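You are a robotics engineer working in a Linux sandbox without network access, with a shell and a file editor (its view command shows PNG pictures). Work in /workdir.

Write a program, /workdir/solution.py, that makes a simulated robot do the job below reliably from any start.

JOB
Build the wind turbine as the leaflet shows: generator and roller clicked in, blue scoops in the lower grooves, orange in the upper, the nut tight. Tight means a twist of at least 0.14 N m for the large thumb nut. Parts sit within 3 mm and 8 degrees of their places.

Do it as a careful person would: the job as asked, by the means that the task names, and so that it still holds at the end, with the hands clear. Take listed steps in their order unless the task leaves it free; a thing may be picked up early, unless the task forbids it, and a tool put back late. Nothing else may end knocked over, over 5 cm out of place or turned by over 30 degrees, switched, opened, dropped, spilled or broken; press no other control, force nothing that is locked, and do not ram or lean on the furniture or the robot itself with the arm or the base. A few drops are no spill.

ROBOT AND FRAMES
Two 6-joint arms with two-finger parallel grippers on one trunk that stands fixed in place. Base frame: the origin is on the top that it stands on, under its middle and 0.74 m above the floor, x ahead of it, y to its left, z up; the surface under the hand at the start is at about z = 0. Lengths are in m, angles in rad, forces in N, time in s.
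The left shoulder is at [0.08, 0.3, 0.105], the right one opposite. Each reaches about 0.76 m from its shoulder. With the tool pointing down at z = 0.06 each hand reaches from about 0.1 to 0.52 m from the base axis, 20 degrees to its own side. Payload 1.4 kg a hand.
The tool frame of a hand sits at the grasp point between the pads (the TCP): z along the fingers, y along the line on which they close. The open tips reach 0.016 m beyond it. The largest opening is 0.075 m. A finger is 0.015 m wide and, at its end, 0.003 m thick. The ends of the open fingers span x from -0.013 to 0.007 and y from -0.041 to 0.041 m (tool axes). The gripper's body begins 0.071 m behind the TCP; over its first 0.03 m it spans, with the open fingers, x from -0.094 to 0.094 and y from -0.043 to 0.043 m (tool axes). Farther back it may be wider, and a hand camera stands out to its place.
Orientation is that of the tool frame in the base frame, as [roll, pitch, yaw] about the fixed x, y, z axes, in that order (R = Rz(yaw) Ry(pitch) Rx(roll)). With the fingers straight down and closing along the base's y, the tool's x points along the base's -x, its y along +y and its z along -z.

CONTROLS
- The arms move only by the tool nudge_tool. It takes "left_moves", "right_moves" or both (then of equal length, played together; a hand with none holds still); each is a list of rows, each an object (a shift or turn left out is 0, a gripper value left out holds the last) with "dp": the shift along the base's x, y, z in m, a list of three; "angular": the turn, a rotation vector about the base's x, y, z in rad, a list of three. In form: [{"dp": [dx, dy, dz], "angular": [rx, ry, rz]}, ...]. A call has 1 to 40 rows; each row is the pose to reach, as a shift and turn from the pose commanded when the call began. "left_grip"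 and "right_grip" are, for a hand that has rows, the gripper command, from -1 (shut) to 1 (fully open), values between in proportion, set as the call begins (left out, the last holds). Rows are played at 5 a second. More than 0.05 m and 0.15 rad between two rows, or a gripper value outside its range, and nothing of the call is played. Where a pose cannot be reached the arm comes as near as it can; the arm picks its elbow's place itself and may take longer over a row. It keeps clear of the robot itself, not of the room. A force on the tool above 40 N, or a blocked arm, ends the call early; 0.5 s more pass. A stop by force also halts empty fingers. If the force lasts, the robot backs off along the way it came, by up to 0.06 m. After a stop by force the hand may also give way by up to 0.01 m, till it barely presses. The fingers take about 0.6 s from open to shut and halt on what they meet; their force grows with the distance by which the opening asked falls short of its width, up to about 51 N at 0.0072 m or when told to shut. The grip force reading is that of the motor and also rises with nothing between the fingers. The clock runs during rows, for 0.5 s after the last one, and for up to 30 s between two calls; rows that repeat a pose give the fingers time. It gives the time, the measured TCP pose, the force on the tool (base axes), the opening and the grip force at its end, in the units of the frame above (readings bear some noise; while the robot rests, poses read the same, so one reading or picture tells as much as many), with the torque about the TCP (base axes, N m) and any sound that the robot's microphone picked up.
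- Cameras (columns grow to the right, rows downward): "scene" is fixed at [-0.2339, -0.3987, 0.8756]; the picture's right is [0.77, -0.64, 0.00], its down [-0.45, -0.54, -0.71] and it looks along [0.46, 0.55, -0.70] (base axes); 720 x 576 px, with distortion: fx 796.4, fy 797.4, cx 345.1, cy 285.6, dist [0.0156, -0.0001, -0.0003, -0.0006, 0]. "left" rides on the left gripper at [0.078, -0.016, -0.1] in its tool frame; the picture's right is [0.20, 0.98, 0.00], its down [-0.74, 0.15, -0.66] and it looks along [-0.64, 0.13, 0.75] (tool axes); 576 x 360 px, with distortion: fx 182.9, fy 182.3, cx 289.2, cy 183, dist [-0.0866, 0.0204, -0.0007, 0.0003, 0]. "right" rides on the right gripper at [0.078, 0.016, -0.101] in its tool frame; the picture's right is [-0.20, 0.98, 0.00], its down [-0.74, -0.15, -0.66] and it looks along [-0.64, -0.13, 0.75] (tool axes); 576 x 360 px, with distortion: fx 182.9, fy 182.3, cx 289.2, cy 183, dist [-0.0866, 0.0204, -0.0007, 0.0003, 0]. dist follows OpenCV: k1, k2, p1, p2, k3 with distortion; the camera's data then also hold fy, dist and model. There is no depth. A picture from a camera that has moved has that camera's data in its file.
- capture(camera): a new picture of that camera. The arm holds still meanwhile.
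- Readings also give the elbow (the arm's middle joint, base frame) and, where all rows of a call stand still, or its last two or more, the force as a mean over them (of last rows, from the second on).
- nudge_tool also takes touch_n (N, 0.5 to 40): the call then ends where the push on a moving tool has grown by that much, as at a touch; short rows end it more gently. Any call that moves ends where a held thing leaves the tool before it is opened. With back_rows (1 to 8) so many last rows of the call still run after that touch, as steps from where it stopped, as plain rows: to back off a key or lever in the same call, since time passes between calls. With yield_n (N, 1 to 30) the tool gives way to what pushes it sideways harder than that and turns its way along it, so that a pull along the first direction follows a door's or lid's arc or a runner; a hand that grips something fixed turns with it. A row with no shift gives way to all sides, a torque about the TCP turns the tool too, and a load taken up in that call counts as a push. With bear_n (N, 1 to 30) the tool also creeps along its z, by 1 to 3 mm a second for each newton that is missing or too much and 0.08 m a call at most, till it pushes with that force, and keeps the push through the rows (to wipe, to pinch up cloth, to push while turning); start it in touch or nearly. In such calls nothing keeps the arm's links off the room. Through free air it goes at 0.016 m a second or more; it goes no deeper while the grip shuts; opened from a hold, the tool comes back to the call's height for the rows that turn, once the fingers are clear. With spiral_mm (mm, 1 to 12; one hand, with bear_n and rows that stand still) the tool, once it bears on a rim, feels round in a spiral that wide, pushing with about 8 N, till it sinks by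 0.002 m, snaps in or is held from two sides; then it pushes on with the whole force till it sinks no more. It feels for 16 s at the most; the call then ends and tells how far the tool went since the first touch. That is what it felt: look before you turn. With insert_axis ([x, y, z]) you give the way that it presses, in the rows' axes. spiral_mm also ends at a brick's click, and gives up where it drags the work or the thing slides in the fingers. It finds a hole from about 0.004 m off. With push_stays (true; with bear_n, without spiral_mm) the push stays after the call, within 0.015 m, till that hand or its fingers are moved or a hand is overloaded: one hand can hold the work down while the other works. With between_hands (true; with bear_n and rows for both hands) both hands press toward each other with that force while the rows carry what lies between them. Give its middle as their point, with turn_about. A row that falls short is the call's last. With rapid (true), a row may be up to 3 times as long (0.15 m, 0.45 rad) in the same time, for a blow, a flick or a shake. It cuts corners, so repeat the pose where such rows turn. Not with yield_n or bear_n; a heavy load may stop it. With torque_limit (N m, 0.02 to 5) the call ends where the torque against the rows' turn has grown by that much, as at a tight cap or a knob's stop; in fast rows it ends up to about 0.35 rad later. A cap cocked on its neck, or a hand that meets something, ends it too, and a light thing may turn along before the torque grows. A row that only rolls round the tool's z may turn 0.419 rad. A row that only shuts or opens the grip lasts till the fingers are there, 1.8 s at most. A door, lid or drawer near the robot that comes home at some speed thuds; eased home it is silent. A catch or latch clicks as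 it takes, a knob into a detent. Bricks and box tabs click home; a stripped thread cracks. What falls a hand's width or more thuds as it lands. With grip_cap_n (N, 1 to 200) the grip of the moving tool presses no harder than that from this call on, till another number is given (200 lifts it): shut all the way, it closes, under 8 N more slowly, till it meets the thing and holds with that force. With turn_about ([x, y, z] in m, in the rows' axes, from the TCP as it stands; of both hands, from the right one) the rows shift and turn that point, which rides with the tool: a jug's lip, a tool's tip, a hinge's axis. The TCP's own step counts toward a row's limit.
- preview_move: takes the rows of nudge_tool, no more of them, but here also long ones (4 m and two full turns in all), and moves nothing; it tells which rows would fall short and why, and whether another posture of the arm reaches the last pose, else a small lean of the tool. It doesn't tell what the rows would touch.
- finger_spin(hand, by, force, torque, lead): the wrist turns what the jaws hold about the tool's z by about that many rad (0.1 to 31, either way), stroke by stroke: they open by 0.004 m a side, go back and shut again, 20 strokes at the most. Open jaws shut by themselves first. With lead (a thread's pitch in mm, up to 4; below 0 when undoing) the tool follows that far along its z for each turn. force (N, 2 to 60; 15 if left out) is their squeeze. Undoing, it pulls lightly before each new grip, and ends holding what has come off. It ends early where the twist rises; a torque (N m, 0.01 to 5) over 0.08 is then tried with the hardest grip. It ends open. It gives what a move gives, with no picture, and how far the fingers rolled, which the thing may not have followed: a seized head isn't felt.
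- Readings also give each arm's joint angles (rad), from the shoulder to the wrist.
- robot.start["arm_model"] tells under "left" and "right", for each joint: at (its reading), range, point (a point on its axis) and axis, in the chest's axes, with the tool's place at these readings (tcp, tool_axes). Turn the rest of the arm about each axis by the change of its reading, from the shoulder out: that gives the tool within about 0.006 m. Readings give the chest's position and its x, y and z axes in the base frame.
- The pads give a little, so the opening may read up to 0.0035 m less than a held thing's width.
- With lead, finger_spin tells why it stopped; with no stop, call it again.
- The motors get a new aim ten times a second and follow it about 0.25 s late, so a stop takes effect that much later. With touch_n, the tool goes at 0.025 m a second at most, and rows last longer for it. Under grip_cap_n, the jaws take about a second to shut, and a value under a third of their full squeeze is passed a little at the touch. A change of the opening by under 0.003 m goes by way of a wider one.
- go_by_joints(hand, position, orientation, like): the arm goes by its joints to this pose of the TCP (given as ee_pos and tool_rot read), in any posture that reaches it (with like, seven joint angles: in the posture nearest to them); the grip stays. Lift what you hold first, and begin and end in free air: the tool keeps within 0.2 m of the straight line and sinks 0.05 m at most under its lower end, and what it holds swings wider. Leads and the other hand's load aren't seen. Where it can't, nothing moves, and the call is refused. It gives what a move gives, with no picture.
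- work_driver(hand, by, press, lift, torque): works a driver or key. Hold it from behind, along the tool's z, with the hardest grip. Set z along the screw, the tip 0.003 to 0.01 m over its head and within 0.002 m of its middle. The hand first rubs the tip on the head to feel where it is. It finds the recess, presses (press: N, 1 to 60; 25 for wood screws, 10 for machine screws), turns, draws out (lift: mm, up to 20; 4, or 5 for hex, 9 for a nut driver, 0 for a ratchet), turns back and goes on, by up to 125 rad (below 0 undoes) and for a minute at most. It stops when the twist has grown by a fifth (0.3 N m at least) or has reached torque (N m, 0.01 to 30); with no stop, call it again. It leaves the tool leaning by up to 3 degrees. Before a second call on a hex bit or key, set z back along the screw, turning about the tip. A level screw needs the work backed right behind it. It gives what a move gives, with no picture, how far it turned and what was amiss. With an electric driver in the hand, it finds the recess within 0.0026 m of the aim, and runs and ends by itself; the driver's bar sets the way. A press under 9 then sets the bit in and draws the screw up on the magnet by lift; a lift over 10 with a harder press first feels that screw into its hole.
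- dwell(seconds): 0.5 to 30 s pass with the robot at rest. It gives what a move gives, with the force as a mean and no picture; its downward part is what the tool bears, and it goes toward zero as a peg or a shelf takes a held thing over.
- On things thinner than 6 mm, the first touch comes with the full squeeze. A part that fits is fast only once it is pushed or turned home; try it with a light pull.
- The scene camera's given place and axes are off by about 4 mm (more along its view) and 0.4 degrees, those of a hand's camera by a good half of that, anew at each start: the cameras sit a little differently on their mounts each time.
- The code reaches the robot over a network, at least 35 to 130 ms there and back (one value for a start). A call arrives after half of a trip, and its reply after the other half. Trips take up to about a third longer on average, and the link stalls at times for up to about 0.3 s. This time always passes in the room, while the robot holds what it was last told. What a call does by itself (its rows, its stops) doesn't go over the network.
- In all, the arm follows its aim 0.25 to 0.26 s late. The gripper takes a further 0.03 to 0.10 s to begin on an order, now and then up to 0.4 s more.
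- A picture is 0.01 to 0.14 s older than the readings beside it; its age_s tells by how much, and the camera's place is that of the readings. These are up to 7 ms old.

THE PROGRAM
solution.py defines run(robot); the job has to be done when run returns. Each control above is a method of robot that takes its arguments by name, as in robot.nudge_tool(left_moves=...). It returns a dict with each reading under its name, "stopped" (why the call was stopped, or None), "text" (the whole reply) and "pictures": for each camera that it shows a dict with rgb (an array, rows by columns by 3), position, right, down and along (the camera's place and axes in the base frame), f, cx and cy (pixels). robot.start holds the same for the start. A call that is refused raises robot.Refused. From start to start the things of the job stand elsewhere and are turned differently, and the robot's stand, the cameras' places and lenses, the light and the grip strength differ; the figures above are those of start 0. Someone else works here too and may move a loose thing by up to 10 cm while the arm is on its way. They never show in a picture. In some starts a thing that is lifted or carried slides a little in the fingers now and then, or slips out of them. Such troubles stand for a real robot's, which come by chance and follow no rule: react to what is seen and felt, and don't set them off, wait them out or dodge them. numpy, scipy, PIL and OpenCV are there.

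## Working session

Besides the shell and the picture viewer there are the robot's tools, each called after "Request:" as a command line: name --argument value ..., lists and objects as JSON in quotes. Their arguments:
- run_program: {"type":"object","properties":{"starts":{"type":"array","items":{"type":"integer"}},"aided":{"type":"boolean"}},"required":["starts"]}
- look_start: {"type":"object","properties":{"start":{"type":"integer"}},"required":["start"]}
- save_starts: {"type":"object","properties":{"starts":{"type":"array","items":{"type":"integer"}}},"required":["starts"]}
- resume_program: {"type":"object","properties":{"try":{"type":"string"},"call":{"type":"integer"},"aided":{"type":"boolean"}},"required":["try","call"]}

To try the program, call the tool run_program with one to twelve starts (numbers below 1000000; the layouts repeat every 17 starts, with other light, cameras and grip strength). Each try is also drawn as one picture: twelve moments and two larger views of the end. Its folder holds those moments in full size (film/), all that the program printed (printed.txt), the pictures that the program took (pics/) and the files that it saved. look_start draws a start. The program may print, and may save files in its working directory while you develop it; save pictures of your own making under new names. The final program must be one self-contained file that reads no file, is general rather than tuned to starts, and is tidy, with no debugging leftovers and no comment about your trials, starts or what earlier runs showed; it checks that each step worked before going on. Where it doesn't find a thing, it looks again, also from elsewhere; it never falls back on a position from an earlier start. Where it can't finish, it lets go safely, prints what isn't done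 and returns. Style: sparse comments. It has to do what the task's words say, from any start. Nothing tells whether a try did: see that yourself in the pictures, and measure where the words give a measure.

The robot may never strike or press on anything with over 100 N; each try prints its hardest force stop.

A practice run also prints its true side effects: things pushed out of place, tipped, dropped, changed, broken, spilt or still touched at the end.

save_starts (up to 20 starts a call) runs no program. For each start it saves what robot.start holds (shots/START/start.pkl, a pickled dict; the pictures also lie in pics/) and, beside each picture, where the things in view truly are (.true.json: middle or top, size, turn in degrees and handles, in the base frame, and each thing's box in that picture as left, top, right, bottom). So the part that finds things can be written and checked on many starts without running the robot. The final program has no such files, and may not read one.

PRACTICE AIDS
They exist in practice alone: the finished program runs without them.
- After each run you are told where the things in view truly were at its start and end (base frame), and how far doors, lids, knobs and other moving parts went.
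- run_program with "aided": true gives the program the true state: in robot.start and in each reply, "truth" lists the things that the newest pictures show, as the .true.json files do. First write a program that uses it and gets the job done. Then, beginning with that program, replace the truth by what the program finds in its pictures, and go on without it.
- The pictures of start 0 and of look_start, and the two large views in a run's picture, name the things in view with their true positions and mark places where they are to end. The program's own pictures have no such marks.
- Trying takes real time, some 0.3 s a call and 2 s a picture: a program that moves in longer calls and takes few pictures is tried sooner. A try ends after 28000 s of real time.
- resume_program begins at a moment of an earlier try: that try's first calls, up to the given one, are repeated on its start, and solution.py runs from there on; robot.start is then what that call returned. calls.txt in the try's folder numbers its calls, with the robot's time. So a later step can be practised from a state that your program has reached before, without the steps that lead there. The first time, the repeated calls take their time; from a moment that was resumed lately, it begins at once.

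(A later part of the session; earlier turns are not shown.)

```bash
cd /workdir && cat dev/i_job.py
```

```text
from h_plan import *


# ---------------------------------------------------------- handling parts

WIDE = (10, 5, 3, 2)


def grip_motions(part):
    """How a held part can move, one a column: along the pads, across them, up; sway, pitch, and spin about its axis."""
    axes = np.array([np.cross((0, 1, 0), part.state.R[:, 2]), (0, 1, 0), part.state.R[:, 2]])
    pivots = np.outer((1, 1, 0), PINCH - part.state.p)
    return np.hstack([np.vstack([axes.T, 0 * axes]) * MM, twists_about(pivots, axes) * DEG])


def grip_doubt(part, *deviations):
    """Covariance of a held part from the standard deviations of those motions in mm and degrees."""
    A = grip_motions(part) * deviations
    return A @ A.T


def notice_shift(cell, views, things, guesses, wide):
    """Moves the first of the things, which carries the others, if their edges show much better somewhere else."""
    part, before, belief = things[0], things[0].state, cell.belief

    def refit(state, cov):
        part.state = state
        outlines = Belief().assume(part, cov).fit(cell.sightings(views, things), (5, 3, 2))
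        return sum(o.evidence for o in outlines), agrees(outlines, None, 0.6), part.state

    least = refit(before, belief.cov[belief.slots[part], belief.slots[part]] + wide / 100)[0]
    evidence, fits, state = max((refit(guess, wide) for guess in guesses), key=lambda result: result[0])
    part.state = before
    shifted = fits and evidence > 1.3 * least + 1
    if shifted:
        debug('slid', part.kind, round(least, 1), round(evidence, 1), state.minus(before) / np.repeat([MM, DEG], 3))
        part.state = state
        belief.loosen(part, wide)
    return shifted


def observe(arm, reaches=(5, 3, 2), scene=False):
    """Looks with the hand's camera, and with the scene's if asked; gives the things that are not where expected."""
    views, part = [arm.cell.view(arm)] + ([arm.cell.view()] if scene else []), arm.held
    if part and part.kind != 'bearing':
        slides = [part.state.shifted(-drop * MM * arm.tool.world.R[2]) for drop in (0, 3, 6)]
        notice_shift(arm.cell, views[:1], [part], slides, grip_doubt(part, 0.8, 0.3, 4, 1, 2.5, 4))
    return arm.cell.look(*views, reaches=reaches)


def take_over(arm, part, grasp):
    """The pads centre the part and line it up with themselves; along them it stays where it stood."""
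    cell, motions = arm.cell, grip_motions(Node(grasp.inv()))
    keep = motions @ np.diag([0.5 if part.kind in SCOOPS else 1, 0, 1, 0, 1, 1]) @ np.linalg.inv(motions)
    cell.belief.attach(part, arm.tool, keep)
    part.state = seated(part.kind, grasp).inv().plus(keep @ part.state.minus(grasp.inv()))
    deviations = (1.2, 0.5, 1.3, 1.5, 1.3, 5) if part.kind in SCOOPS else (0.8, 0.4, 0.7, 1, 1, 3)
    cell.belief.loosen(part, grip_doubt(part, *deviations))
    cell.loose.remove(part)
    arm.held, arm.held_gap = part, arm.gap


def between_pads(arm, kind):
    return max(HOLDS[kind].width - 3.5, 1.3) < arm.gap / MM < HOLDS[kind].width + 4.5


def pick(arm, part, grasp):
    cell, planned, gap = arm.cell, part.world, open_gap(part.kind)
    hover = (planned @ grasp).raised(hover_height(part.kind))
    higher = [hover.raised(dz) for dz in np.arange(1, 6) * 0.01]
    arm.travel([hover, *itertools.takewhile(lambda pose: arm.can_take(pose, 8 * MM, gap), higher)][-1])
    arm.grip(gap)
    cell.belief.loosen(part, doubt(3, 0, 0, 15))
    observe(arm, WIDE, scene=True)
    moved = part.world.minus(planned)
    if part not in cell.loose or norm(moved[:3]) > 8 * MM or abs(moved[5]) > 12 * DEG:
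        raise Setback(f'the {part.kind} is not where it was')
    arm.slide((part.world @ grasp).raised(hover_height(part.kind)), 0.05)
    arm.slide((part.world @ grasp).raised(6 * MM), 0.025)
    if part not in observe(arm):
        arm.sink(PINCH, (part.world @ grasp)(PINCH) + 0.6 * MM * UP)
        arm.play([arm.aim] * 6, 0, grip_cap_n=HOLDS[part.kind].squeeze)
        debug('closed', (arm.tool.world.inv() @ part.world).minus(grasp.inv())[:3] / MM, 'gap', round(arm.gap / MM, 1))
    if not between_pads(arm, part.kind):
        arm.grip(gap)
        arm.slide(hover, 0.04)
        arm.shun()
        raise Setback(f'the fingers missed the {part.kind}')
    take_over(arm, part, grasp)
    arm.slide(arm.tool.world.raised(0.02), 0.04)
    observe(arm, WIDE)


def set_down(arm, poses=None):
    cell, part = arm.cell, arm.held
    poses = poses or standing(part.kind, free_spots(cell, part.kind, part))
    costs, turn = table_efforts(arm, part, poses, [part.state.inv()])
    if np.isinf(costs.min(initial=np.inf)):
        raise Setback(f'there is no room to put down the {part.kind}')
    pose = poses[costs.argmin()] @ turns(part.kind)[turn[costs.argmin(), 0]]
    arm.travel(pose.raised(0.02) @ part.state.inv())
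    observe(arm, scene=True)
    arm.slide(pose.raised(6 * MM) @ part.state.inv(), 0.02)
    arm.sink(part.state.p, pose.p - 4 * MM * UP, 4 * MM, press=2)
    part.state, part.parent, arm.held = upright(part.world.p * (1, 1, 0), part.world.yaw), None, None
    cell.loose.append(part)
    cell.belief.assume(part, doubt(3, yaw=10))
    arm.grip(open_gap(part.kind))
    arm.slide(arm.tool.world.raised(hover_height(part.kind) + 0.01), 0.03)
    observe(arm)


def fetch(cell, kind, holds, own_costs, fitting_costs):
    """Gets a part of this kind into the building hand, held so that it can be fitted."""
    builder, helper = cell.arms
    for _ in range(3):
        cell.search(kind)
        plan = plan_fetch(cell, kind, holds, own_costs, fitting_costs)
        debug('plan', kind, round(plan.cost, 1), plan.arm.hand, (plan.part.world.p[:2] / MM).round(), 'tilt', round(np.arccos(-plan.grasp.R[2, 2]) / DEG), 'arc', round(heading(plan.grasp((0.004, 0, 0.016))) / DEG), 'spot', plan.spot and (plan.spot.p / MM).round())
        cell.make_way_for(plan.arm)
        if plan.arm is helper and helper.surveys < 2:
            cell.survey(helper, lambda: helper.surveys >= 2)
            continue
        pick(plan.arm, plan.part, plan.grasp)
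        if plan.spot is None:
            return
        set_down(plan.arm, [plan.spot])
    raise Setback(f'the {kind} could not be brought within reach')


# ---------------------------------------------------------------- building

SOCKET, SHAFT_TOP, THREAD_TOP, PITCH = (0.035, 0, 0), 0.198, 0.192, 0.00125
IDLE_TWIST, TIGHT_TWIST = 0.1, 0.33
# The leaflet's steps: kind, height of the part's foot (mm), and the turn of its tier (degrees).
LEAFLET = (('generator', 16), ('roller', 42), ('bearing', 37), ('wheel', 45), ('plate', 58), *[('blue', 61)] * 3,
           ('plate', 114, 60), *[('orange', 117, 60)] * 3, ('disc', 170), ('nut', 184))
# Where a part is tried next if it comes down on the rim: along the pads and across them (mm).
SEARCH = ((0, 0), (-1.2, 0), (1.2, 0), (-0.5, -1.1), (0.5, 1.1), (-1, 1.1), (1, -1.1), (0, 0), (-2.3, -0.5), (2.3, 0.5),
          (-2.3, 0.8), (2.3, -0.8))
CLICKERS, SLIDERS = ('generator', 'roller'), ('bearing', 'wheel')


class Step:
    """Fits one part."""

    def __init__(self, cell, kind, height, yaw=0):
        self.cell, self.arm, self.kind, self.yaw = cell, cell.arms[0], kind, yaw * DEG
        self.seat, self.part, self.threaded, self.tight = None, None, False, False
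        if kind in SCOOPS:
            plate = [part for part in cell.fitted if part.kind == 'plate'][-1]
            grooves, self.depth = [Node(turn @ GROOVE, plate) for turn in turns('plate')], GROOVE_DEPTH
            self.seats = [g for g in grooves if all(norm(g.world.p - part.world.p) > 0.01 for part in cell.fitted)]
            return
        parent, pose, self.depth = cell.base, upright(height * MM * UP, self.yaw), SHAFT_TOP - height * MM
        if kind == 'generator':
            pose, self.depth = pose.shifted(SOCKET), 5 * MM
        elif kind == 'roller':
            parent, pose, self.depth = cell.fitted[0], pose.raised(-LEAFLET[0][1] * MM), 9 * MM
        self.seats = [Node(pose @ turn, parent) for turn in turns(kind)]

    def efforts(self, holds, slack=0.5):
        """The effort of fitting with each grasp (rows) at each seat (columns)."""
        rises = (self.depth - 0.07 if self.kind in SLIDERS else 0, self.depth + 0.012)
        poses = [seat.world @ grasp for grasp in holds for seat in self.seats]
        costs = effort(self.arm, poses, rises, self.cell.obstacles(), release_gap(self.kind), slack)
        return costs.reshape(len(holds), -1)

    def over(self, height):
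        """The tool's pose that holds the part this high over its seat."""
        return self.seat.world.raised(height) @ self.arm.held.state.inv()

    def offset(self):
        return self.arm.held.world.p - self.seat.world.p

    def allow_spin(self):
        """A plate spins freely on the shaft, so any touch may turn it."""
        if self.kind in SCOOPS:
            self.cell.belief.loosen(self.seat.parent, doubt(0.1, 0, 0, 3))

    def plate_has_spun(self):
        cell, plate = self.cell, self.seat.parent
        guesses = [plate.state @ upright((0, 0, 0), yaw) for yaw in np.arange(-60, 60, 10) * DEG]
        tier = [plate] + [part for part in cell.fitted if part.parent is plate]
        return notice_shift(cell, [cell.view(self.arm)], tier, guesses, doubt(0.01, yaw=8))

    def approach(self):
        """Carries the part to the easiest of its seats; a scoop stops a little outside the rotor."""
        arm = self.arm
        (costs,) = self.efforts([arm.held.state.inv()])
        if np.isinf(costs.min()):
            raise Setback(f'the {self.kind} sits badly in the fingers')
        self.seat = self.seats[sweep(costs)[0] if self.kind == 'nut' else costs.argmin()]
        pose = self.over(self.depth + 0.012)
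        aside = pose.shifted(0.012 * unit((self.seat.world.p - self.cell.base.world.p) * (1, 1, 0)))
        arm.travel(aside if self.kind in SCOOPS and arm.can_take(aside, 2 * MM) else pose)
        self.allow_spin()
        observe(arm, (8, 4, 2), scene=True)

    def enter(self):
        """Brings the part past the rim of its seat, feeling round if it comes down on it."""
        arm = self.arm
        dip = SHAFT_TOP - THREAD_TOP if self.kind == 'nut' else min(self.depth, 8 * MM)
        for along, across in SEARCH:
            shift = rot_z(arm.tool.world.yaw) @ (along, across, 0) * MM
            arm.slide(self.over(self.depth + 7 * MM).shifted(shift), 0.02)
            observe(arm)
            if self.offset()[2] < self.depth + 4.5 * MM or arm.held.world.lean > 1.5 * DEG:
                arm.slide(self.over(self.depth + 7 * MM).shifted(shift), 0.02)
            note(self, 'lined')
            arm.sink(arm.held.state.p, self.seat.world.p + shift + (self.depth - dip - 2 * MM) * UP, dip + 2 * MM)
            note(self, 'entered')
            if self.offset()[2] < self.depth - 0.6 * dip or self.clicked():
                return
            arm.slide(arm.tool.world.raised(6 * MM), 0.02)
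            self.cell.belief.loosen(arm.held, grip_doubt(arm.held, 0.3, 0.1, 0.5, 0.3, 1.5, 1))
            self.allow_spin()
        raise Setback(f'the {self.kind} did not go in')

    def lower(self):
        """Down the shaft as far as the hand can go."""
        arm = self.arm
        if self.kind in SLIDERS:
            heights = np.linspace(self.depth - 8 * MM, 0, 60)
            free = arm.clearance([arm.tool.angles_for(self.over(h)) for h in heights], [self.cell.base], 0.06)
            arm.slide(self.over(heights[np.argmax(np.r_[free[1:], 0] < 8 * MM)]), 0.04)
        else:
            arm.slide(self.over(min(6 * MM, self.offset()[2])), 0.04)
            arm.sink(arm.held.state.p, self.seat.world.p, self.depth, press=14)
        note(self, 'lowered')

    def true_up(self):
        """Turns the plate back to its place by the scoop that has just gone in."""
        plate = self.seat.parent
        off = wrap(self.yaw - plate.state.yaw, THIRDS[1])
        steps = int(abs(off) / (3.5 * DEG))
        for _ in range(steps):
            before, plate.state = plate.state, plate.state @ upright((0, 0, 0), off / steps)
            if not self.arm.can_take(self.over(MM), 1.5 * MM, release_gap(self.kind)):
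                plate.state = before
                break
            self.arm.slide(self.over(MM), 0.01)
            note(self, 'trued')

    def bring_in(self):
        self.approach()
        if self.kind in SCOOPS and self.plate_has_spun():
            self.approach()
        self.part, self.threaded = self.arm.held, False
        # A part that slips out this close over its seat mostly drops into it; the next look tells.
        with contextlib.suppress(Slipped):
            self.enter()
            with contextlib.suppress(Setback):
                if self.kind == 'nut':
                    self.arm.play(self.stroke(self.part.state.inv()))
                elif self.kind in SCOOPS:
                    self.true_up()
                elif self.kind not in CLICKERS:
                    self.threaded = True
                    self.lower()

    def place(self):
        """Fetches the part and leaves it in its seat. One that won't go in is put down, to be taken anew."""
        cell, arm = self.cell, self.arm
        if not arm.held:
            costs, holds = zip(*grasps(self.kind))
            fitting = self.efforts([seated(self.kind, grasp) for grasp in holds], 1.5).min(1)
            fetch(cell, self.kind, holds, np.array(costs), fitting)
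        try:
            self.bring_in()
        except Setback:
            if arm.held:
                arm.shun()
                set_down(arm)
            raise
        rest = THREAD_TOP - self.seat.state.p[2] if self.kind == 'nut' else 0
        self.part.state, self.part.parent, arm.held = self.seat.state.raised(rest), self.seat.parent, None
        cell.fitted.append(self.part)
        cell.belief.assume(self.part, self.play_in_seat())
        arm.grip(release_gap(self.kind))
        self.allow_spin()

    def play_in_seat(self):
        return doubt(0.4, 1.5, 2, 5) if self.kind in SCOOPS else doubt(0.2, 1.5, 0.3, 5)

    def clicked(self):
        return self.kind in CLICKERS and self.cell.clicks > CLICKERS.index(self.kind)

    def regrip(self, squeeze):
        """Shuts the fingers on the placed part, if it is there."""
        self.arm.grip(0, squeeze)
        if not between_pads(self.arm, self.kind):
            self.arm.grip(open_gap(self.kind))
            self.arm.slide(self.arm.tool.world.raised(0.03), 0.03)
            self.disown()

    def disown(self):
        """Counts the part as loose again, so that it is sought and taken anew."""
        cell, part = self.cell, self.part
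        part.state, part.parent = part.world, None
        cell.fitted.remove(part)
        cell.loose.append(part)
        cell.belief.assume(part, doubt(2, 3, 2, 8))
        observe(self.arm, WIDE, scene=True)
        raise Setback(f'the {self.kind} is not in its seat')

    def click_in(self):
        """Presses the part till it clicks, taking it a little higher each time."""
        arm = self.arm
        for _ in range(3):
            if self.clicked():
                return
            arm.slide(arm.tool.world.raised(2 * MM), 0.01)
            self.regrip(HOLDS[self.kind].squeeze)
            start = arm.aim
            for push in np.arange(2, 15, 2) * MM:
                if not self.clicked() and arm.force[2] < 26:
                    arm.play(arm.ramp(start.raised(-push), 0.01) + [start.raised(-push)])
            note(self, 'pressed')
            arm.play([arm.aim] + arm.ramp(start, 0.02) + [start], release_gap(self.kind))

    def stroke(self, grasp):
        """Aims that turn the nut clockwise as far as the arm can follow."""
        seats = [self.seats[i] for i in sweep(self.efforts([grasp])[0])]
        yaws = np.unwrap([seat.world.yaw for seat in seats])
        axis = np.r_[self.seat.world.p[:2], self.part.world.p[2] - MM]
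        return [self.arm.aim_for(upright(axis, yaw) @ grasp) for yaw in np.arange(yaws[0], yaws[-1] - 0.05, -0.13)]

    def screw_on(self):
        """Runs the nut down stroke by stroke and tightens it. Free strokes show the joints' own friction."""
        arm, nut, idle, firm = self.arm, self.part, [IDLE_TWIST], False
        for count in range(70):
            aims = self.stroke(grasp_pose(2 * MM * UP, 0, 35 * DEG))
            arm.play([arm.aim] * 2 + arm.ramp(min(aims, key=lambda aim: norm(aim.minus(arm.aim))), 0.05), 0.042)
            if self.tight:
                return
            arm.play([aim for aim in aims[::-1] if aim.minus(arm.aim)[5] > 0] + aims[:1])
            if firm or count % 5 == 0:
                self.cell.belief.loosen(nut, doubt(0, 1, 0, 0))
                observe(arm)
                note(self, 'stroke')
            self.regrip(40 if firm else 25)
            if firm:
                self.tight = self.tighten(aims, np.median(idle))
            else:
                firm = bool(arm.play(aims, torque_limit=0.15)['stopped']) or arm.torque[2] > np.median(idle) + 0.12
                idle.append(arm.torque[2])
                nut.state = nut.state.raised(-PITCH * 0.13 * (len(aims) - 1) / (2 * np.pi))
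        arm.grip(0.042)
        raise Setback('the nut did not get tight')

    def tighten(self, aims, idle):
        """Turns on in small steps till the twist, less the joints' own friction, is well over what is asked."""
        for before, after in zip(aims, aims[1:]):
            for share in (1 / 3, 2 / 3, 1):
                if self.arm.play([before.plus(share * after.minus(before))])['stopped']:
                    return False
                debug('twist', self.arm.torque[2], idle)
                if self.arm.torque[2] > idle + TIGHT_TWIST:
                    return True
        return False

    def check(self):
        """Draws the hand back and makes sure that the part shows in its seat."""
        arm, part = self.arm, self.part
        for rise in (hover_height(self.kind), 0.02):
            arm.slide(arm.tool.world.raised(rise), 0.03)
            odd = observe(arm, scene=True)
            off = part.state.minus(self.seat.state)
            debug('let go', part.kind, part in odd, off / np.repeat([MM, DEG], 3))
            shows = part not in odd and norm(off[:3]) < 2.5 * MM and norm(off[3:5]) < 7 * DEG
            if self.clicked() if self.kind in CLICKERS else shows:
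                return
            self.cell.belief.assume(part, self.play_in_seat())
        debug('CHECK FAILED')
        if self.threaded or self.tight:
            part.state = self.seat.state
            print(f'The {self.kind} is on the shaft, but could not be seen to sit at its height.')
        else:
            self.disown()

    def run(self):
        if self.part not in self.cell.fitted:
            self.place()
        if self.kind == 'nut':
            self.screw_on()
        elif self.kind in CLICKERS:
            self.click_in()
        self.check()


def sweep(costs):
    """The numbers of the easy turns next to the easiest, in clockwise order."""
    easy, first, last = costs < costs.min() + 1.5, costs.argmin(), costs.argmin()
    while easy[(first + 1) % len(costs)] and first - last < 5:
        first += 1
    while easy[last - 1] and first - last < 10:
        last -= 1
    return np.arange(first, last - 1, -1) % len(costs)


def persist(cell, action, tries=6):
    for left in reversed(range(tries)):
        try:
            if cell.arms[1].held:
                set_down(cell.arms[1])
            return action()
        except (Setback, cell.robot.Refused) as trouble:
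            if not left:
                raise
            print(f'Trying again: {trouble}.')


def withdraw(cell):
    """Empties the hands, on a free spot or else on whatever is below, and takes them away."""
    for arm in cell.arms:
        with contextlib.suppress(Setback, cell.robot.Refused):
            if arm.held:
                set_down(arm)
        try:
            if arm.held:
                arm.play(arm.ramp(arm.aim.raised(-arm.held.world.p[2]), 0.025), touch_n=8)
                kind, arm.held = arm.held.kind, None
                arm.grip(open_gap(kind))
            cell.park(arm)
        except (Setback, cell.robot.Refused) as trouble:
            print(f'The {arm.hand} arm stays where it is: {trouble}.')


def run(robot):
    cell, done = Cell(robot), 0
    try:
        persist(cell, cell.explore, 2)
        for step in LEAFLET:
            persist(cell, Step(cell, *step).run)
            done += 1
    except (Setback, robot.Refused) as trouble:
        print(f'Stopped: {trouble}. Not fitted:', ', '.join(step[0] for step in LEAFLET[done:]))
    withdraw(cell)
```

```bash
cd /workdir && cat tmp/t32.py; cat dev/x_dev.py; nproc
```

```text
import sys,os;sys.path.insert(0,'/workdir/dev');os.chdir('/workdir/tmp/f')
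from x_fake import *
np.set_printoptions(precision=1)
def mk(i):
    d,parts,base=load_start(i);r=type('R',(),dict(start=d));cell=Cell(r);cell.base=base;cell.loose=parts
    SHAPES['other kit'].solids[0].clearings=[base.world.local(p.world.p)[:2] for p in parts]
    cell.fixtures.append(Node(Pose(), base, 'leaflets'));cell.bounds += [Node(Pose(), base, kind) for kind in ('wall', 'other kit')]
    return cell
if __name__=='__main__':
  for i in map(int,sys.argv[1:]):
    cell=mk(i);out=[];t0=time.time()
    for step in LEAFLET:
        st=Step(cell,*step);k=st.kind;own,holds=zip(*grasps(k));E=st.efforts([seated(k,g) for g in holds],1.5);part=Node(Pose(),None,k);best=E.min(0).argmin()
        if any(p.kind==k for p in cell.loose):
            try:
                p=plan_fetch(cell,k,holds,np.array(own),E.min(1));part=p.part;out.append(f'{k[:3]} {p.cost:.1f}'+(p.arm.hand[0].upper() if p.spot else ''))
                if not p.spot: best=st.efforts([p.grasp])[0].argmin()
            except Setback: part=[p for p in cell.loose if p.kind==k][0];out.append(f'{k[:3]} NONE fit{E.min():.1f} {(part.world.p[:2]*1e3).round()} {part.world.yaw/DEG:.0f}')
            cell.loose.remove(part)
        else: out.append(f'{k[:3]} -{E.min():.1f}')
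        part.state,part.parent=st.seats[best].state,st.seats[best].parent;cell.fitted.append(part)
    print(i,', '.join(out),round(time.time()-t0),flush=True)
import os
os.environ['OPENBLAS_NUM_THREADS']='1'
from x_util import *
import g_cell
from g_cell import *
LOG=[1]
class Tap:
    def __init__(s,robot,n=0): s.r=robot;s.start=robot.start;s.Refused=robot.Refused;s.n=n;s.t=robot.start.get('time',0);s.truth=robot.start.get('truth') or [];s.last=robot.start;LOG[0] and pickle.dump((n,robot.start),open('start.pkl','wb'))
    def __getattr__(s,name):
        if name.startswith('_') or name=='r': raise AttributeError(name)
        def call(**k):
            s.n+=1;r=getattr(s.r,name)(**k);s.t=r.get('time',s.t)
            if name=='capture': s.truth=(s.truth if s.prev=='capture' else [])+(r.get('truth') or [])
            else: s.last=r;s.truth=r.get('truth') or s.truth
            s.prev=name
            if LOG[0]:
                with open('log.pkl','ab') as f: pickle.dump((s.n,name,k,dict(r,pictures={c:{a:b for a,b in p.items() if a!='rgb'} for c,p in (r.get('pictures') or {}).items()})),f)
            extra=[l for l in r['text'].split('\n') if l and not l.startswith(('stops so far','time','left_','right_','chest','left joints','right joints'))] if name!='capture' else [l for l in r['text'].split('\n') if l.startswith('heard')]
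            if extra: print(f'  [{s.n} t{s.t}]',' | '.join(extra)[:300])
            return r
        return call
    prev=''
def err(cell,t):
    c=[x for x in cell.robot.truth if KIND.get(x['name'])==t.kind]
    if not c: return None
    mid=t.world((.009*(t.kind in SCOOPS),0,t.shape.height/2))
    x=min(c,key=lambda x:norm(mid-x['centre']))
    if norm(mid-x['centre'])>.03 and len(c)<KIT[t.kind]: return None
    e=list(((mid-x['centre'])*1000).round(1))
    if t.kind in('plate',)+SCOOPS: e.append(round(wrap(t.world.yaw-true_pose(x).yaw,2*np.pi/(3 if t.kind=='plate' else 1))/DEG,1))
    return '('+' '.join(f'{v:g}' for v in e)+(f' tilt {x["tilt"]}/{t.world.lean/DEG:.1f}' if x['tilt'] or t.world.lean>.01 else '')+')'
_update=Cell.update
VERBOSE=[0]
def update(self,views,reaches=(5,3,2)):
    t0=time.time();o,odd=_update(self,views,reaches);r=self.robot
    for v in views: cv2.imwrite(f'v{r.n:04d}_{"s" if v.node is self.scene_camera else "h"}.jpg',overlay(v,o,2)[...,::-1] if v.node is self.scene_camera else overlay(v,o,2)[::-1,::-1,::-1])
    if odd or VERBOSE[0]: print(f'  [{r.n} t{r.t}] look',matched(o),f'{time.time()-t0:.1f}s','ODD' if odd else '',*[f'{t.kind}{err(self,t)}' for t in odd])
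    return o,odd
Cell.update=update
_add=Cell.add_loose
def add_loose(self,part,view):
    _add(self,part,view);print(f'  [{self.robot.n}] found',part.kind,(part.world.p[:2]*1000).round(),err(self,part))
Cell.add_loose=add_loose
def save(job,tag):
    cell=getattr(job,'cell',job);r=cell.robot;cell.robot=None
    pickle.dump((job,r.n),open(f'state_{tag}.pkl','wb'));cell.robot=r;print(f'SAVED {tag} at call {r.n} t{r.t}')
def load(robot,path):
    job,n=pickle.load(open('/workdir/runs/'+path+'.pkl','rb'));cell=getattr(job,'cell',job);cell.robot=Tap(robot,n)
    SHAPES['other kit']=cell.bounds[-1].shape
    for t in cell.things()+cell.fixtures+cell.bounds: t.shape=SHAPES[t.kind]
    return job
def report(cell): print('errors',*[f'{t.kind}{err(cell,t)}' for t in cell.things()[1:]])
from i_job import *
def truth_of(cell,t):
    c=[x for x in cell.robot.truth if KIND.get(x['name'])==t.kind]
    mid=t.world((.009*(t.kind in SCOOPS),0,t.shape.height/2))
    return min(c,key=lambda x:norm(mid-x['centre'])) if c else None
def f1(v): return ' '.join(f'{x:.1f}'.replace('.0','') for x in v)
def gauge(cell):
    if not hasattr(cell,'true_shaft'):
        e=[t.world((.009*(t.kind in SCOOPS),0,t.shape.height/2))-x['centre'] for t in cell.loose for x in [truth_of(cell,t)] if x]
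        e=[v for v in e if norm(v)<.02]
        if len(e)<3: return np.zeros(3)
        cell.true_shaft=np.r_[np.round((cell.base.world.p-np.median(e,0)-(.045,.025,0))[:2]/.05)*.05+(.045,.025),0]
    return cell.base.world.p-cell.true_shaft
def tell(cell,t,tag=''):
    x=truth_of(cell,t);b=gauge(cell);mid=t.world((.009*(t.kind in SCOOPS),0,t.shape.height/2))
    print(f'[{cell.robot.n}]',tag,t.kind,'est',f1((t.world.p-cell.base.world.p)*1000),'lean',f1(t.world.R[:2,2]/DEG),*(('| err',f1((mid-b-x['centre'])*1e3),'| z',f1(np.array(x['foot_top_z'])*1000),'yaw',x['yaw'],'tilt',x['tilt']) if x else ()))
def note(self,tag):
    cell=self.cell;a=cell.arms[0];part=a.held or cell.fitted[-1]
    x=truth_of(cell,part);b=gauge(cell);mid=part.world((.009*(part.kind in SCOOPS),0,part.shape.height/2))
    print(f'[{cell.robot.n}]',part.kind,tag,'off',f1((part.world.p-self.seat.world.p)*1e3),*(('| err',f1((mid-b-x['centre'])*1e3),'| foot',round(x['foot_top_z'][0]*1e3),'tilt',x['tilt'],f'({part.world.lean/DEG:.1f})') if x else ()),'| F',f1(a.force))
import i_job,h_plan,f_arm,e_find
for m in (i_job,h_plan,g_cell,f_arm,e_find): m.debug=print;m.note=note
def devrun(robot,*a,**k):
    import contextlib,re
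    try:
        with open('v.txt','w') as f,contextlib.redirect_stdout(f): _devrun(robot,*a,**k)
    finally:
        L=open('v.txt').read().split('\n')
        print(*[l[:90] for l in L if re.match('Trying|STOP|CHECK|real|slid|The ',l) or 'thud' in l or 'pop' in l or 'out of reach' in l or 'force' in l][-14:],sep='\n')
        print('tries',''.join(l.split()[1][0] for l in L if ' entered ' in l))
def _devrun(robot,state=None,upto=14):
    t0=time.time()
    if state: cell=load(robot,state)
    else:
        cell=Cell(Tap(robot));persist(cell,cell.explore,2);gauge(cell);save(cell,'s0')
    try:
        for k,step in list(enumerate(LEAFLET))[len(cell.fitted):upto]:
            persist(cell,Step(cell,*step).run);tell(cell,cell.fitted[-1],'done');save(cell,f's{k+1}')
    except (Setback,robot.Refused) as e: print('STOPPED',e);save(cell,'end')
    withdraw(cell);print('real',round(time.time()-t0),'clicks',cell.clicks)
AIDED=[1]
def load_hold(robot,path):
    cell,n,arm,part,grasp=pickle.load(open('/workdir/runs/'+path+'.pkl','rb'));cell.robot=Tap(robot,n);SHAPES['other kit']=cell.bounds[-1].shape
    for t in cell.things()+cell.fixtures+cell.bounds+[x for a in cell.arms for x in a.fingers+[a.palm]]: t.shape=SHAPES[t.kind]
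    take_over(arm,part,grasp);return cell

class Replay:
    class Refused(Exception): pass
    def __init__(s,run,after=0):
        import glob
        s.dir='/workdir/runs/'+run;LOG[0]=0;s.log=[];f=open(s.dir+'/log.pkl','rb');s.start=pickle.load(open(s.dir+'/start.pkl','rb'))[1]
        pics=(sorted((p for p in glob.glob(s.dir+'/pics/*.png') if '/000_' not in p),key=lambda p:int(p.split('/')[-1].split('_')[0])))
        while f.peek(1):
            n,name,k,r=pickle.load(f)
            s.log.append((n,name,k,r))
        for n,_,_,r in s.log[::-1]:
            for c,p in r['pictures'].items():
                if pics: p['file']=pics.pop();assert c in p['file'],(n,c,p['file'])
        s.by={e[0]:e for e in s.log};s.n=max(after,s.log[0][0]-1)
    def get(s,n):
        r=s.by[n][3]
        return dict(r,pictures={c:dict(p,rgb=cv2.imread(p['file'])[...,::-1]) for c,p in r['pictures'].items()})
    def __getattr__(s,name):
        if name.startswith('_'): raise AttributeError(name)
        def call(**k):
            s.n+=1
            if s.n not in s.by or s.by[s.n][1]!=name: raise EOFError(f'replay ends at {s.n} {name}')
            return s.get(s.n)
        return call
2
```

```bash
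cd /workdir && cat dev/c_vision.py
```

```text
from b_shapes import *


# ------------------------------------------------------------------ vision

def twists_about(points, axes):
    """Motions (shift at the origin, turn) of unit turns about these axes, one a column."""
    return np.hstack([np.cross(points, axes), axes]).T


class Node:
    """A frame within its parent's frame; one of a kind has that kind's shape."""

    def __init__(self, pose, parent=None, kind=None):
        self.state, self.parent, self.kind, self.shape = pose, parent, kind, SHAPES.get(kind)

    @property
    def world(self):
        return self.parent.world @ self.state if self.parent else self.state

    def chain(self):
        return [self] + (self.parent.chain() if self.parent else [])

    def correct(self, state, step):
        self.state = state.plus(step)

    def twists(self):
        axes = self.parent.world.R if self.parent else np.eye(3)
        return np.hstack([np.vstack([axes, 0 * axes]), twists_about(self.world.p, axes.T)])


def doubt(xy, z=0.01, lean=0.01, yaw=0.01):
    """Covariance of a pose from standard deviations in mm and degrees."""
    return np.diag(np.square([xy * MM, xy * MM, z * MM, lean * DEG, lean * DEG, yaw * DEG]))


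def camera_pose(picture):
    u, _, vt = np.linalg.svd(np.array([picture['right'], picture['down'], picture['along']]).T)
    return Pose(picture['position'], u @ vt)


class View:
    """A white-balanced picture in opponent colours, with its lens and its camera's frame."""

    def __init__(self, picture, node):
        self.node = node
        self.focal = np.array([picture['f'], picture.get('fy', picture['f'])])
        self.centre = np.array([picture['cx'], picture['cy']])
        self.dist = np.array(picture.get('dist', np.zeros(5)), float)
        rgb = np.asarray(picture['rgb'], np.float32)
        coarse = cv2.resize(rgb, None, fx=0.125, fy=0.125, interpolation=cv2.INTER_AREA).reshape(-1, 3)
        coarse = coarse[coarse.mean(1) >= 0.7 * np.percentile(coarse.mean(1), 70)]
        tint = np.median(coarse / (coarse.mean(1, keepdims=True) + 1e-3), axis=0)
        self.image = cv2.transform(rgb, OPPONENT * np.float32(140 / np.median(coarse.mean(1)) / tint))
        self.limits = np.array(rgb.shape[1::-1]) - 1

    def project(self, points):
        q = self.node.world.local(points)
        z = np.maximum(q[..., 2], 0.3 * norm(q) + 1e-9)
        x, y = q[..., 0] / z, q[..., 1] / z
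        k1, k2, p1, p2, k3 = self.dist
        rr = x * x + y * y
        k = 1 + rr * (k1 + rr * (k2 + rr * k3))
        return np.stack([x * k + 2 * p1 * x * y + p2 * (rr + 2 * x * x),
                         y * k + p1 * (rr + 2 * y * y) + 2 * p2 * x * y], -1) * self.focal + self.centre

    def rays(self, pixels):
        flat = cv2.undistortPointsIter(((pixels - self.centre) / self.focal).reshape(-1, 1, 2), np.eye(3), self.dist,
                                       None, None, (cv2.TERM_CRITERIA_COUNT, 12, 0))[:, 0]
        return unit(np.c_[flat, np.ones(len(flat))]) @ self.node.world.R.T

    def inside(self, pixels, margin=2.0):
        return np.all((pixels >= margin) & (pixels <= self.limits - margin), axis=-1)

    def scale(self, point):
        """Length that one pixel covers at this point."""
        return max(self.node.world.local(point)[2], 0.03) / self.focal[0]


def sample(image, pixels, method=cv2.INTER_LINEAR):
    flat = np.asarray(pixels, np.float32).reshape(-1, 2)
    padded = np.zeros((len(flat) // 1024 + 1, 1024, 2), np.float32)
    padded.reshape(-1, 2)[:len(flat)] = flat
    values = cv2.remap(image, padded, None, method, borderMode=cv2.BORDER_REPLICATE)
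    return values.reshape(-1, *image.shape[2:])[:len(flat)].reshape(pixels.shape[:-1] + image.shape[2:])


def cast(things, eye, rays):
    """Distance to the first of the things that each ray meets, and the paint there."""
    depth, paint = np.full(len(rays), np.inf), np.zeros(len(rays), int)
    for thing in things:
        pose = thing.world
        middle = pose(thing.shape.middle) - eye
        along = np.maximum(rays @ middle, 0)
        near = np.flatnonzero(middle @ middle - along ** 2 < thing.shape.size ** 2)
        own_eye, own_rays = pose.local(eye), rays[near] @ pose.R
        for solid in thing.shape.solids if len(near) else ():
            t = solid.depth(own_eye, own_rays)
            closer = t < depth[near]
            depth[near[closer]], paint[near[closer]] = t[closer], solid.paint
    return depth, paint


EDGE_NOISE = 0.5


class Outline:
    """The visible edges of a thing in a view, each with the likeliest steps in colour across it."""

    def __init__(self, view, thing, scene, reach):
        self.view, self.thing, self.count, self.found = view, thing, 0, 0
        pose, eye = thing.world, view.node.world.p
        step = 3 * view.scale(pose(thing.shape.middle))
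        curves = [c for solid in thing.shape.solids for c in solid.curves(pose.local(eye), step)]
        if not curves:
            return
        points, tangents, outs = (np.vstack(part) for part in zip(*curves))
        pixels = view.project(pose(points))
        keep = np.flatnonzero(view.inside(pixels, 3))
        sight = pose(points[keep] + 0.2 * MM * outs[keep]) - eye
        keep = keep[cast(scene, eye, unit(sight))[0] > norm(sight) - 0.1 * MM]
        if not len(keep):
            return
        pixels = pixels[keep]
        along = unit(view.project(pose(points[keep] + 0.1 * MM * tangents[keep])) - pixels)
        across = along[:, ::-1] * (1, -1)
        paints = cast(scene, eye, view.rays(np.vstack([pixels - across, pixels + across])))[1].reshape(2, -1)
        change = SHADES[paints[1]] - SHADES[paints[0]]
        coloured = norm(change[:, 1:]) > 20
        shiny = (paints == PAINT['steel']).any(0) & (np.abs(change[:, 0]) < 65) & ~coloured
        good = (paints[0] != paints[1]) & (coloured | shiny | (np.abs(change[:, 0]) > 30))
        good &= (paints != PAINT['unknown']).all(0)
        good &= (paints != PAINT['print']).all(0) | (paints == PAINT['black']).any(0)
        if not good.any():
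            return
        change[shiny, 0] = 45
        probe = change * np.where(coloured[:, None], (0.01, 1, 1), (1, 0, 0))
        probe = (probe / np.maximum(np.sum(probe * change, 1, keepdims=True), 1))[good]
        self.index = keep[good]
        self.points, self.across, self.count = points[keep[good]], across[good], int(good.sum())
        beside = view.project(pose(self.points + MM * outs[keep[good]])) - pixels[good]
        self.outward = np.sign(np.sum(beside * self.across, 1))
        offsets = np.arange(-reach - 1, reach + 1.01, 0.5)
        grid = pixels[good, None] + offsets[:, None] * self.across[:, None]
        strip = sample(view.image, grid + np.array([-1, 0, 1])[:, None, None, None] * along[good, None], cv2.INTER_CUBIC)
        profile = np.einsum('nkc,nc->nk', strip.mean(0), probe)
        slope = (profile[:, 3:] + profile[:, 2:-1] - profile[:, 1:-2] - profile[:, :-3]) / 2
        slope = np.where(shiny[good, None], np.abs(slope), slope)
        before, here, after = slope[:, :-2], slope[:, 1:-1], slope[:, 2:]
        strength = np.where((here >= before) & (here > after) & (here > 0.06), here, 0)
        where = offsets[2:-3] + 0.25 + 0.25 * (after - before) / np.maximum(2 * here - before - after, 1e-6)
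        best = np.argsort(-strength, axis=1)[:, :3]
        strength = np.take_along_axis(strength, best, 1)
        self.contrast, self.strength = strength, strength / np.maximum(strength[:, :1], 0.2)
        self.steps = np.take_along_axis(where, best, 1) + np.sum(pixels[good] * self.across, 1, keepdims=True)

    def misfit(self, slack):
        """Misses (pixels), their weights, and their gradients for a motion of the thing."""
        points = self.thing.world(self.points)
        seen = np.sum(self.view.project(points + 1e-5 * np.eye(4, 3)[:, None]) * self.across, -1)
        misses = seen[3][:, None] - self.steps
        trust = self.strength ** 2 / (1 + (misses / slack) ** 2) ** 2
        rows, pick = np.arange(self.count), trust.argmax(1)
        self.miss, self.weight = misses[rows, pick], trust[rows, pick]
        self.found = int(np.sum((np.abs(self.miss) < 1.0) & (self.weight > 0)))
        self.evidence = np.sum(np.minimum(self.contrast[rows, pick], 0.3) / (1 + (self.miss / 0.8) ** 4))
        gradient = (seen[:3] - seen[3]).T / 1e-5
        return self.miss, self.weight, np.hstack([gradient, np.cross(points, gradient)])

    def information(self, slack):
        """Normal equations for a motion of the thing against the camera; the last column is their right side."""
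        miss, weight, gradient = self.misfit(slack)
        J = np.hstack([gradient, miss[:, None], self.across, self.outward[:, None]])
        A = J.T @ (J * weight[:, None]) / EDGE_NOISE ** 2
        # A whole outline may lie a little off or look a little too wide; that is eliminated here.
        rides_along = self.view.node.parent and self.thing.parent is self.view.node.parent
        bias = np.square((0.3, 0.3, 0.6) if rides_along else (0.15, 0.15, 0.15))
        return A[:6, :7] - A[:6, 7:] @ np.linalg.solve(A[7:, 7:] + np.diag(1 / bias), A[7:, :7])


def matched(outlines, thing=None):
    """How many edge points were found, and how many should show."""
    own = [o for o in outlines if thing is None or o.thing is thing]
    return sum(o.found for o in own), sum(o.count for o in own)


def agrees(outlines, thing, share):
    """Whether this share of the thing's edges was found, or too little of it shows to tell."""
    found, count = matched(outlines, thing)
    return count < 10 or found >= share * count


class Belief:
    """One Gaussian over the errors of many frames."""

    def __init__(self):
        self.slots, self.cov = {}, np.zeros((0, 0))

    def assume(self, node, cov):
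        if node not in self.slots:
            self.slots[node] = slice(len(self.cov), len(self.cov) + len(cov))
            self.cov = np.pad(self.cov, (0, len(cov)))
        self.cov[self.slots[node]] = self.cov[:, self.slots[node]] = 0
        return self.loosen(node, cov)

    def loosen(self, node, cov):
        if node.kind in ROUND:
            spin = np.r_[0, 0, 0, node.state.R[:, 2]]
            cov = (np.eye(6) - np.outer(spin, spin)) @ cov @ (np.eye(6) - np.outer(spin, spin))
        self.cov[self.slots[node], self.slots[node]] += cov
        return self

    def forget_all_but(self, things, kinds):
        """Drops the frames of these kinds that are no longer among the things."""
        kept = {node: slot for node, slot in self.slots.items() if node.kind not in kinds or node in things}
        index = np.r_[tuple(kept.values())]
        self.cov = self.cov[np.ix_(index, index)]
        self.slots = {node: slice(*np.searchsorted(index, (slot.start, slot.stop))) for node, slot in kept.items()}

    def fade(self, node, keep, variance):
        """Keeps a share of each of the node's errors and makes the rest unknown again."""
        self.cov[self.slots[node]] *= keep[:, None]
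        self.cov[:, self.slots[node]] *= keep
        self.loosen(node, np.diag(variance * (1 - keep ** 2)))
        node.correct(node.state * keep, 0)

    def attach(self, node, parent, keep):
        """Makes the node ride with a new parent. The matrix keep maps its errors to those that remain."""
        motion = self.twists(node) - self.twists(parent)
        node.state, node.parent = parent.world.inv() @ node.world, parent
        change = np.eye(len(self.cov))
        change[self.slots[node]] = keep @ np.linalg.solve(node.twists(), motion)
        self.cov = change @ self.cov @ change.T
        return self

    def snapshot(self):
        return {node: node.state for node in self.slots}, self.cov.copy()

    def restore(self, snapshot):
        self.apply(snapshot[0], np.zeros(len(self.cov)))
        self.cov = snapshot[1].copy()

    def apply(self, states, step):
        for node, slot in self.slots.items():
            node.correct(states[node], step[slot])

    def twists(self, node):
        T = np.zeros((6, len(self.cov)))
        for link in node.chain():
            if link in self.slots:
                T[:, self.slots[link]] = link.twists()
        return T

    def fit(self, sightings, reaches, guess=0):
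        """Moves the frames till the outlines match. A sighting is (view, things to match, all that may hide them)."""
        states, prior = self.snapshot()
        step, outlines = np.zeros(len(prior)) + guess, []
        self.apply(states, step)
        for reach in reaches:
            outlines = [Outline(view, thing, scene, reach) for view, things, scene in sightings for thing in things]
            outlines = [o for o in outlines if o.count]
            for slack in (0.7, 0.45, 0.3):
                H, g = np.zeros_like(prior), np.zeros(len(prior))
                for outline in outlines:
                    A = outline.information(max(slack * reach, 0.9))
                    T = self.twists(outline.thing) - self.twists(outline.view.node)
                    H += T.T @ A[:, :6] @ T
                    g += T.T @ A[:, 6]
                cov = np.linalg.solve(np.eye(len(prior)) + prior @ H, prior)
                self.cov, step = (cov + cov.T) / 2, cov @ (H @ step - g)
                self.apply(states, step)
        return outlines
```

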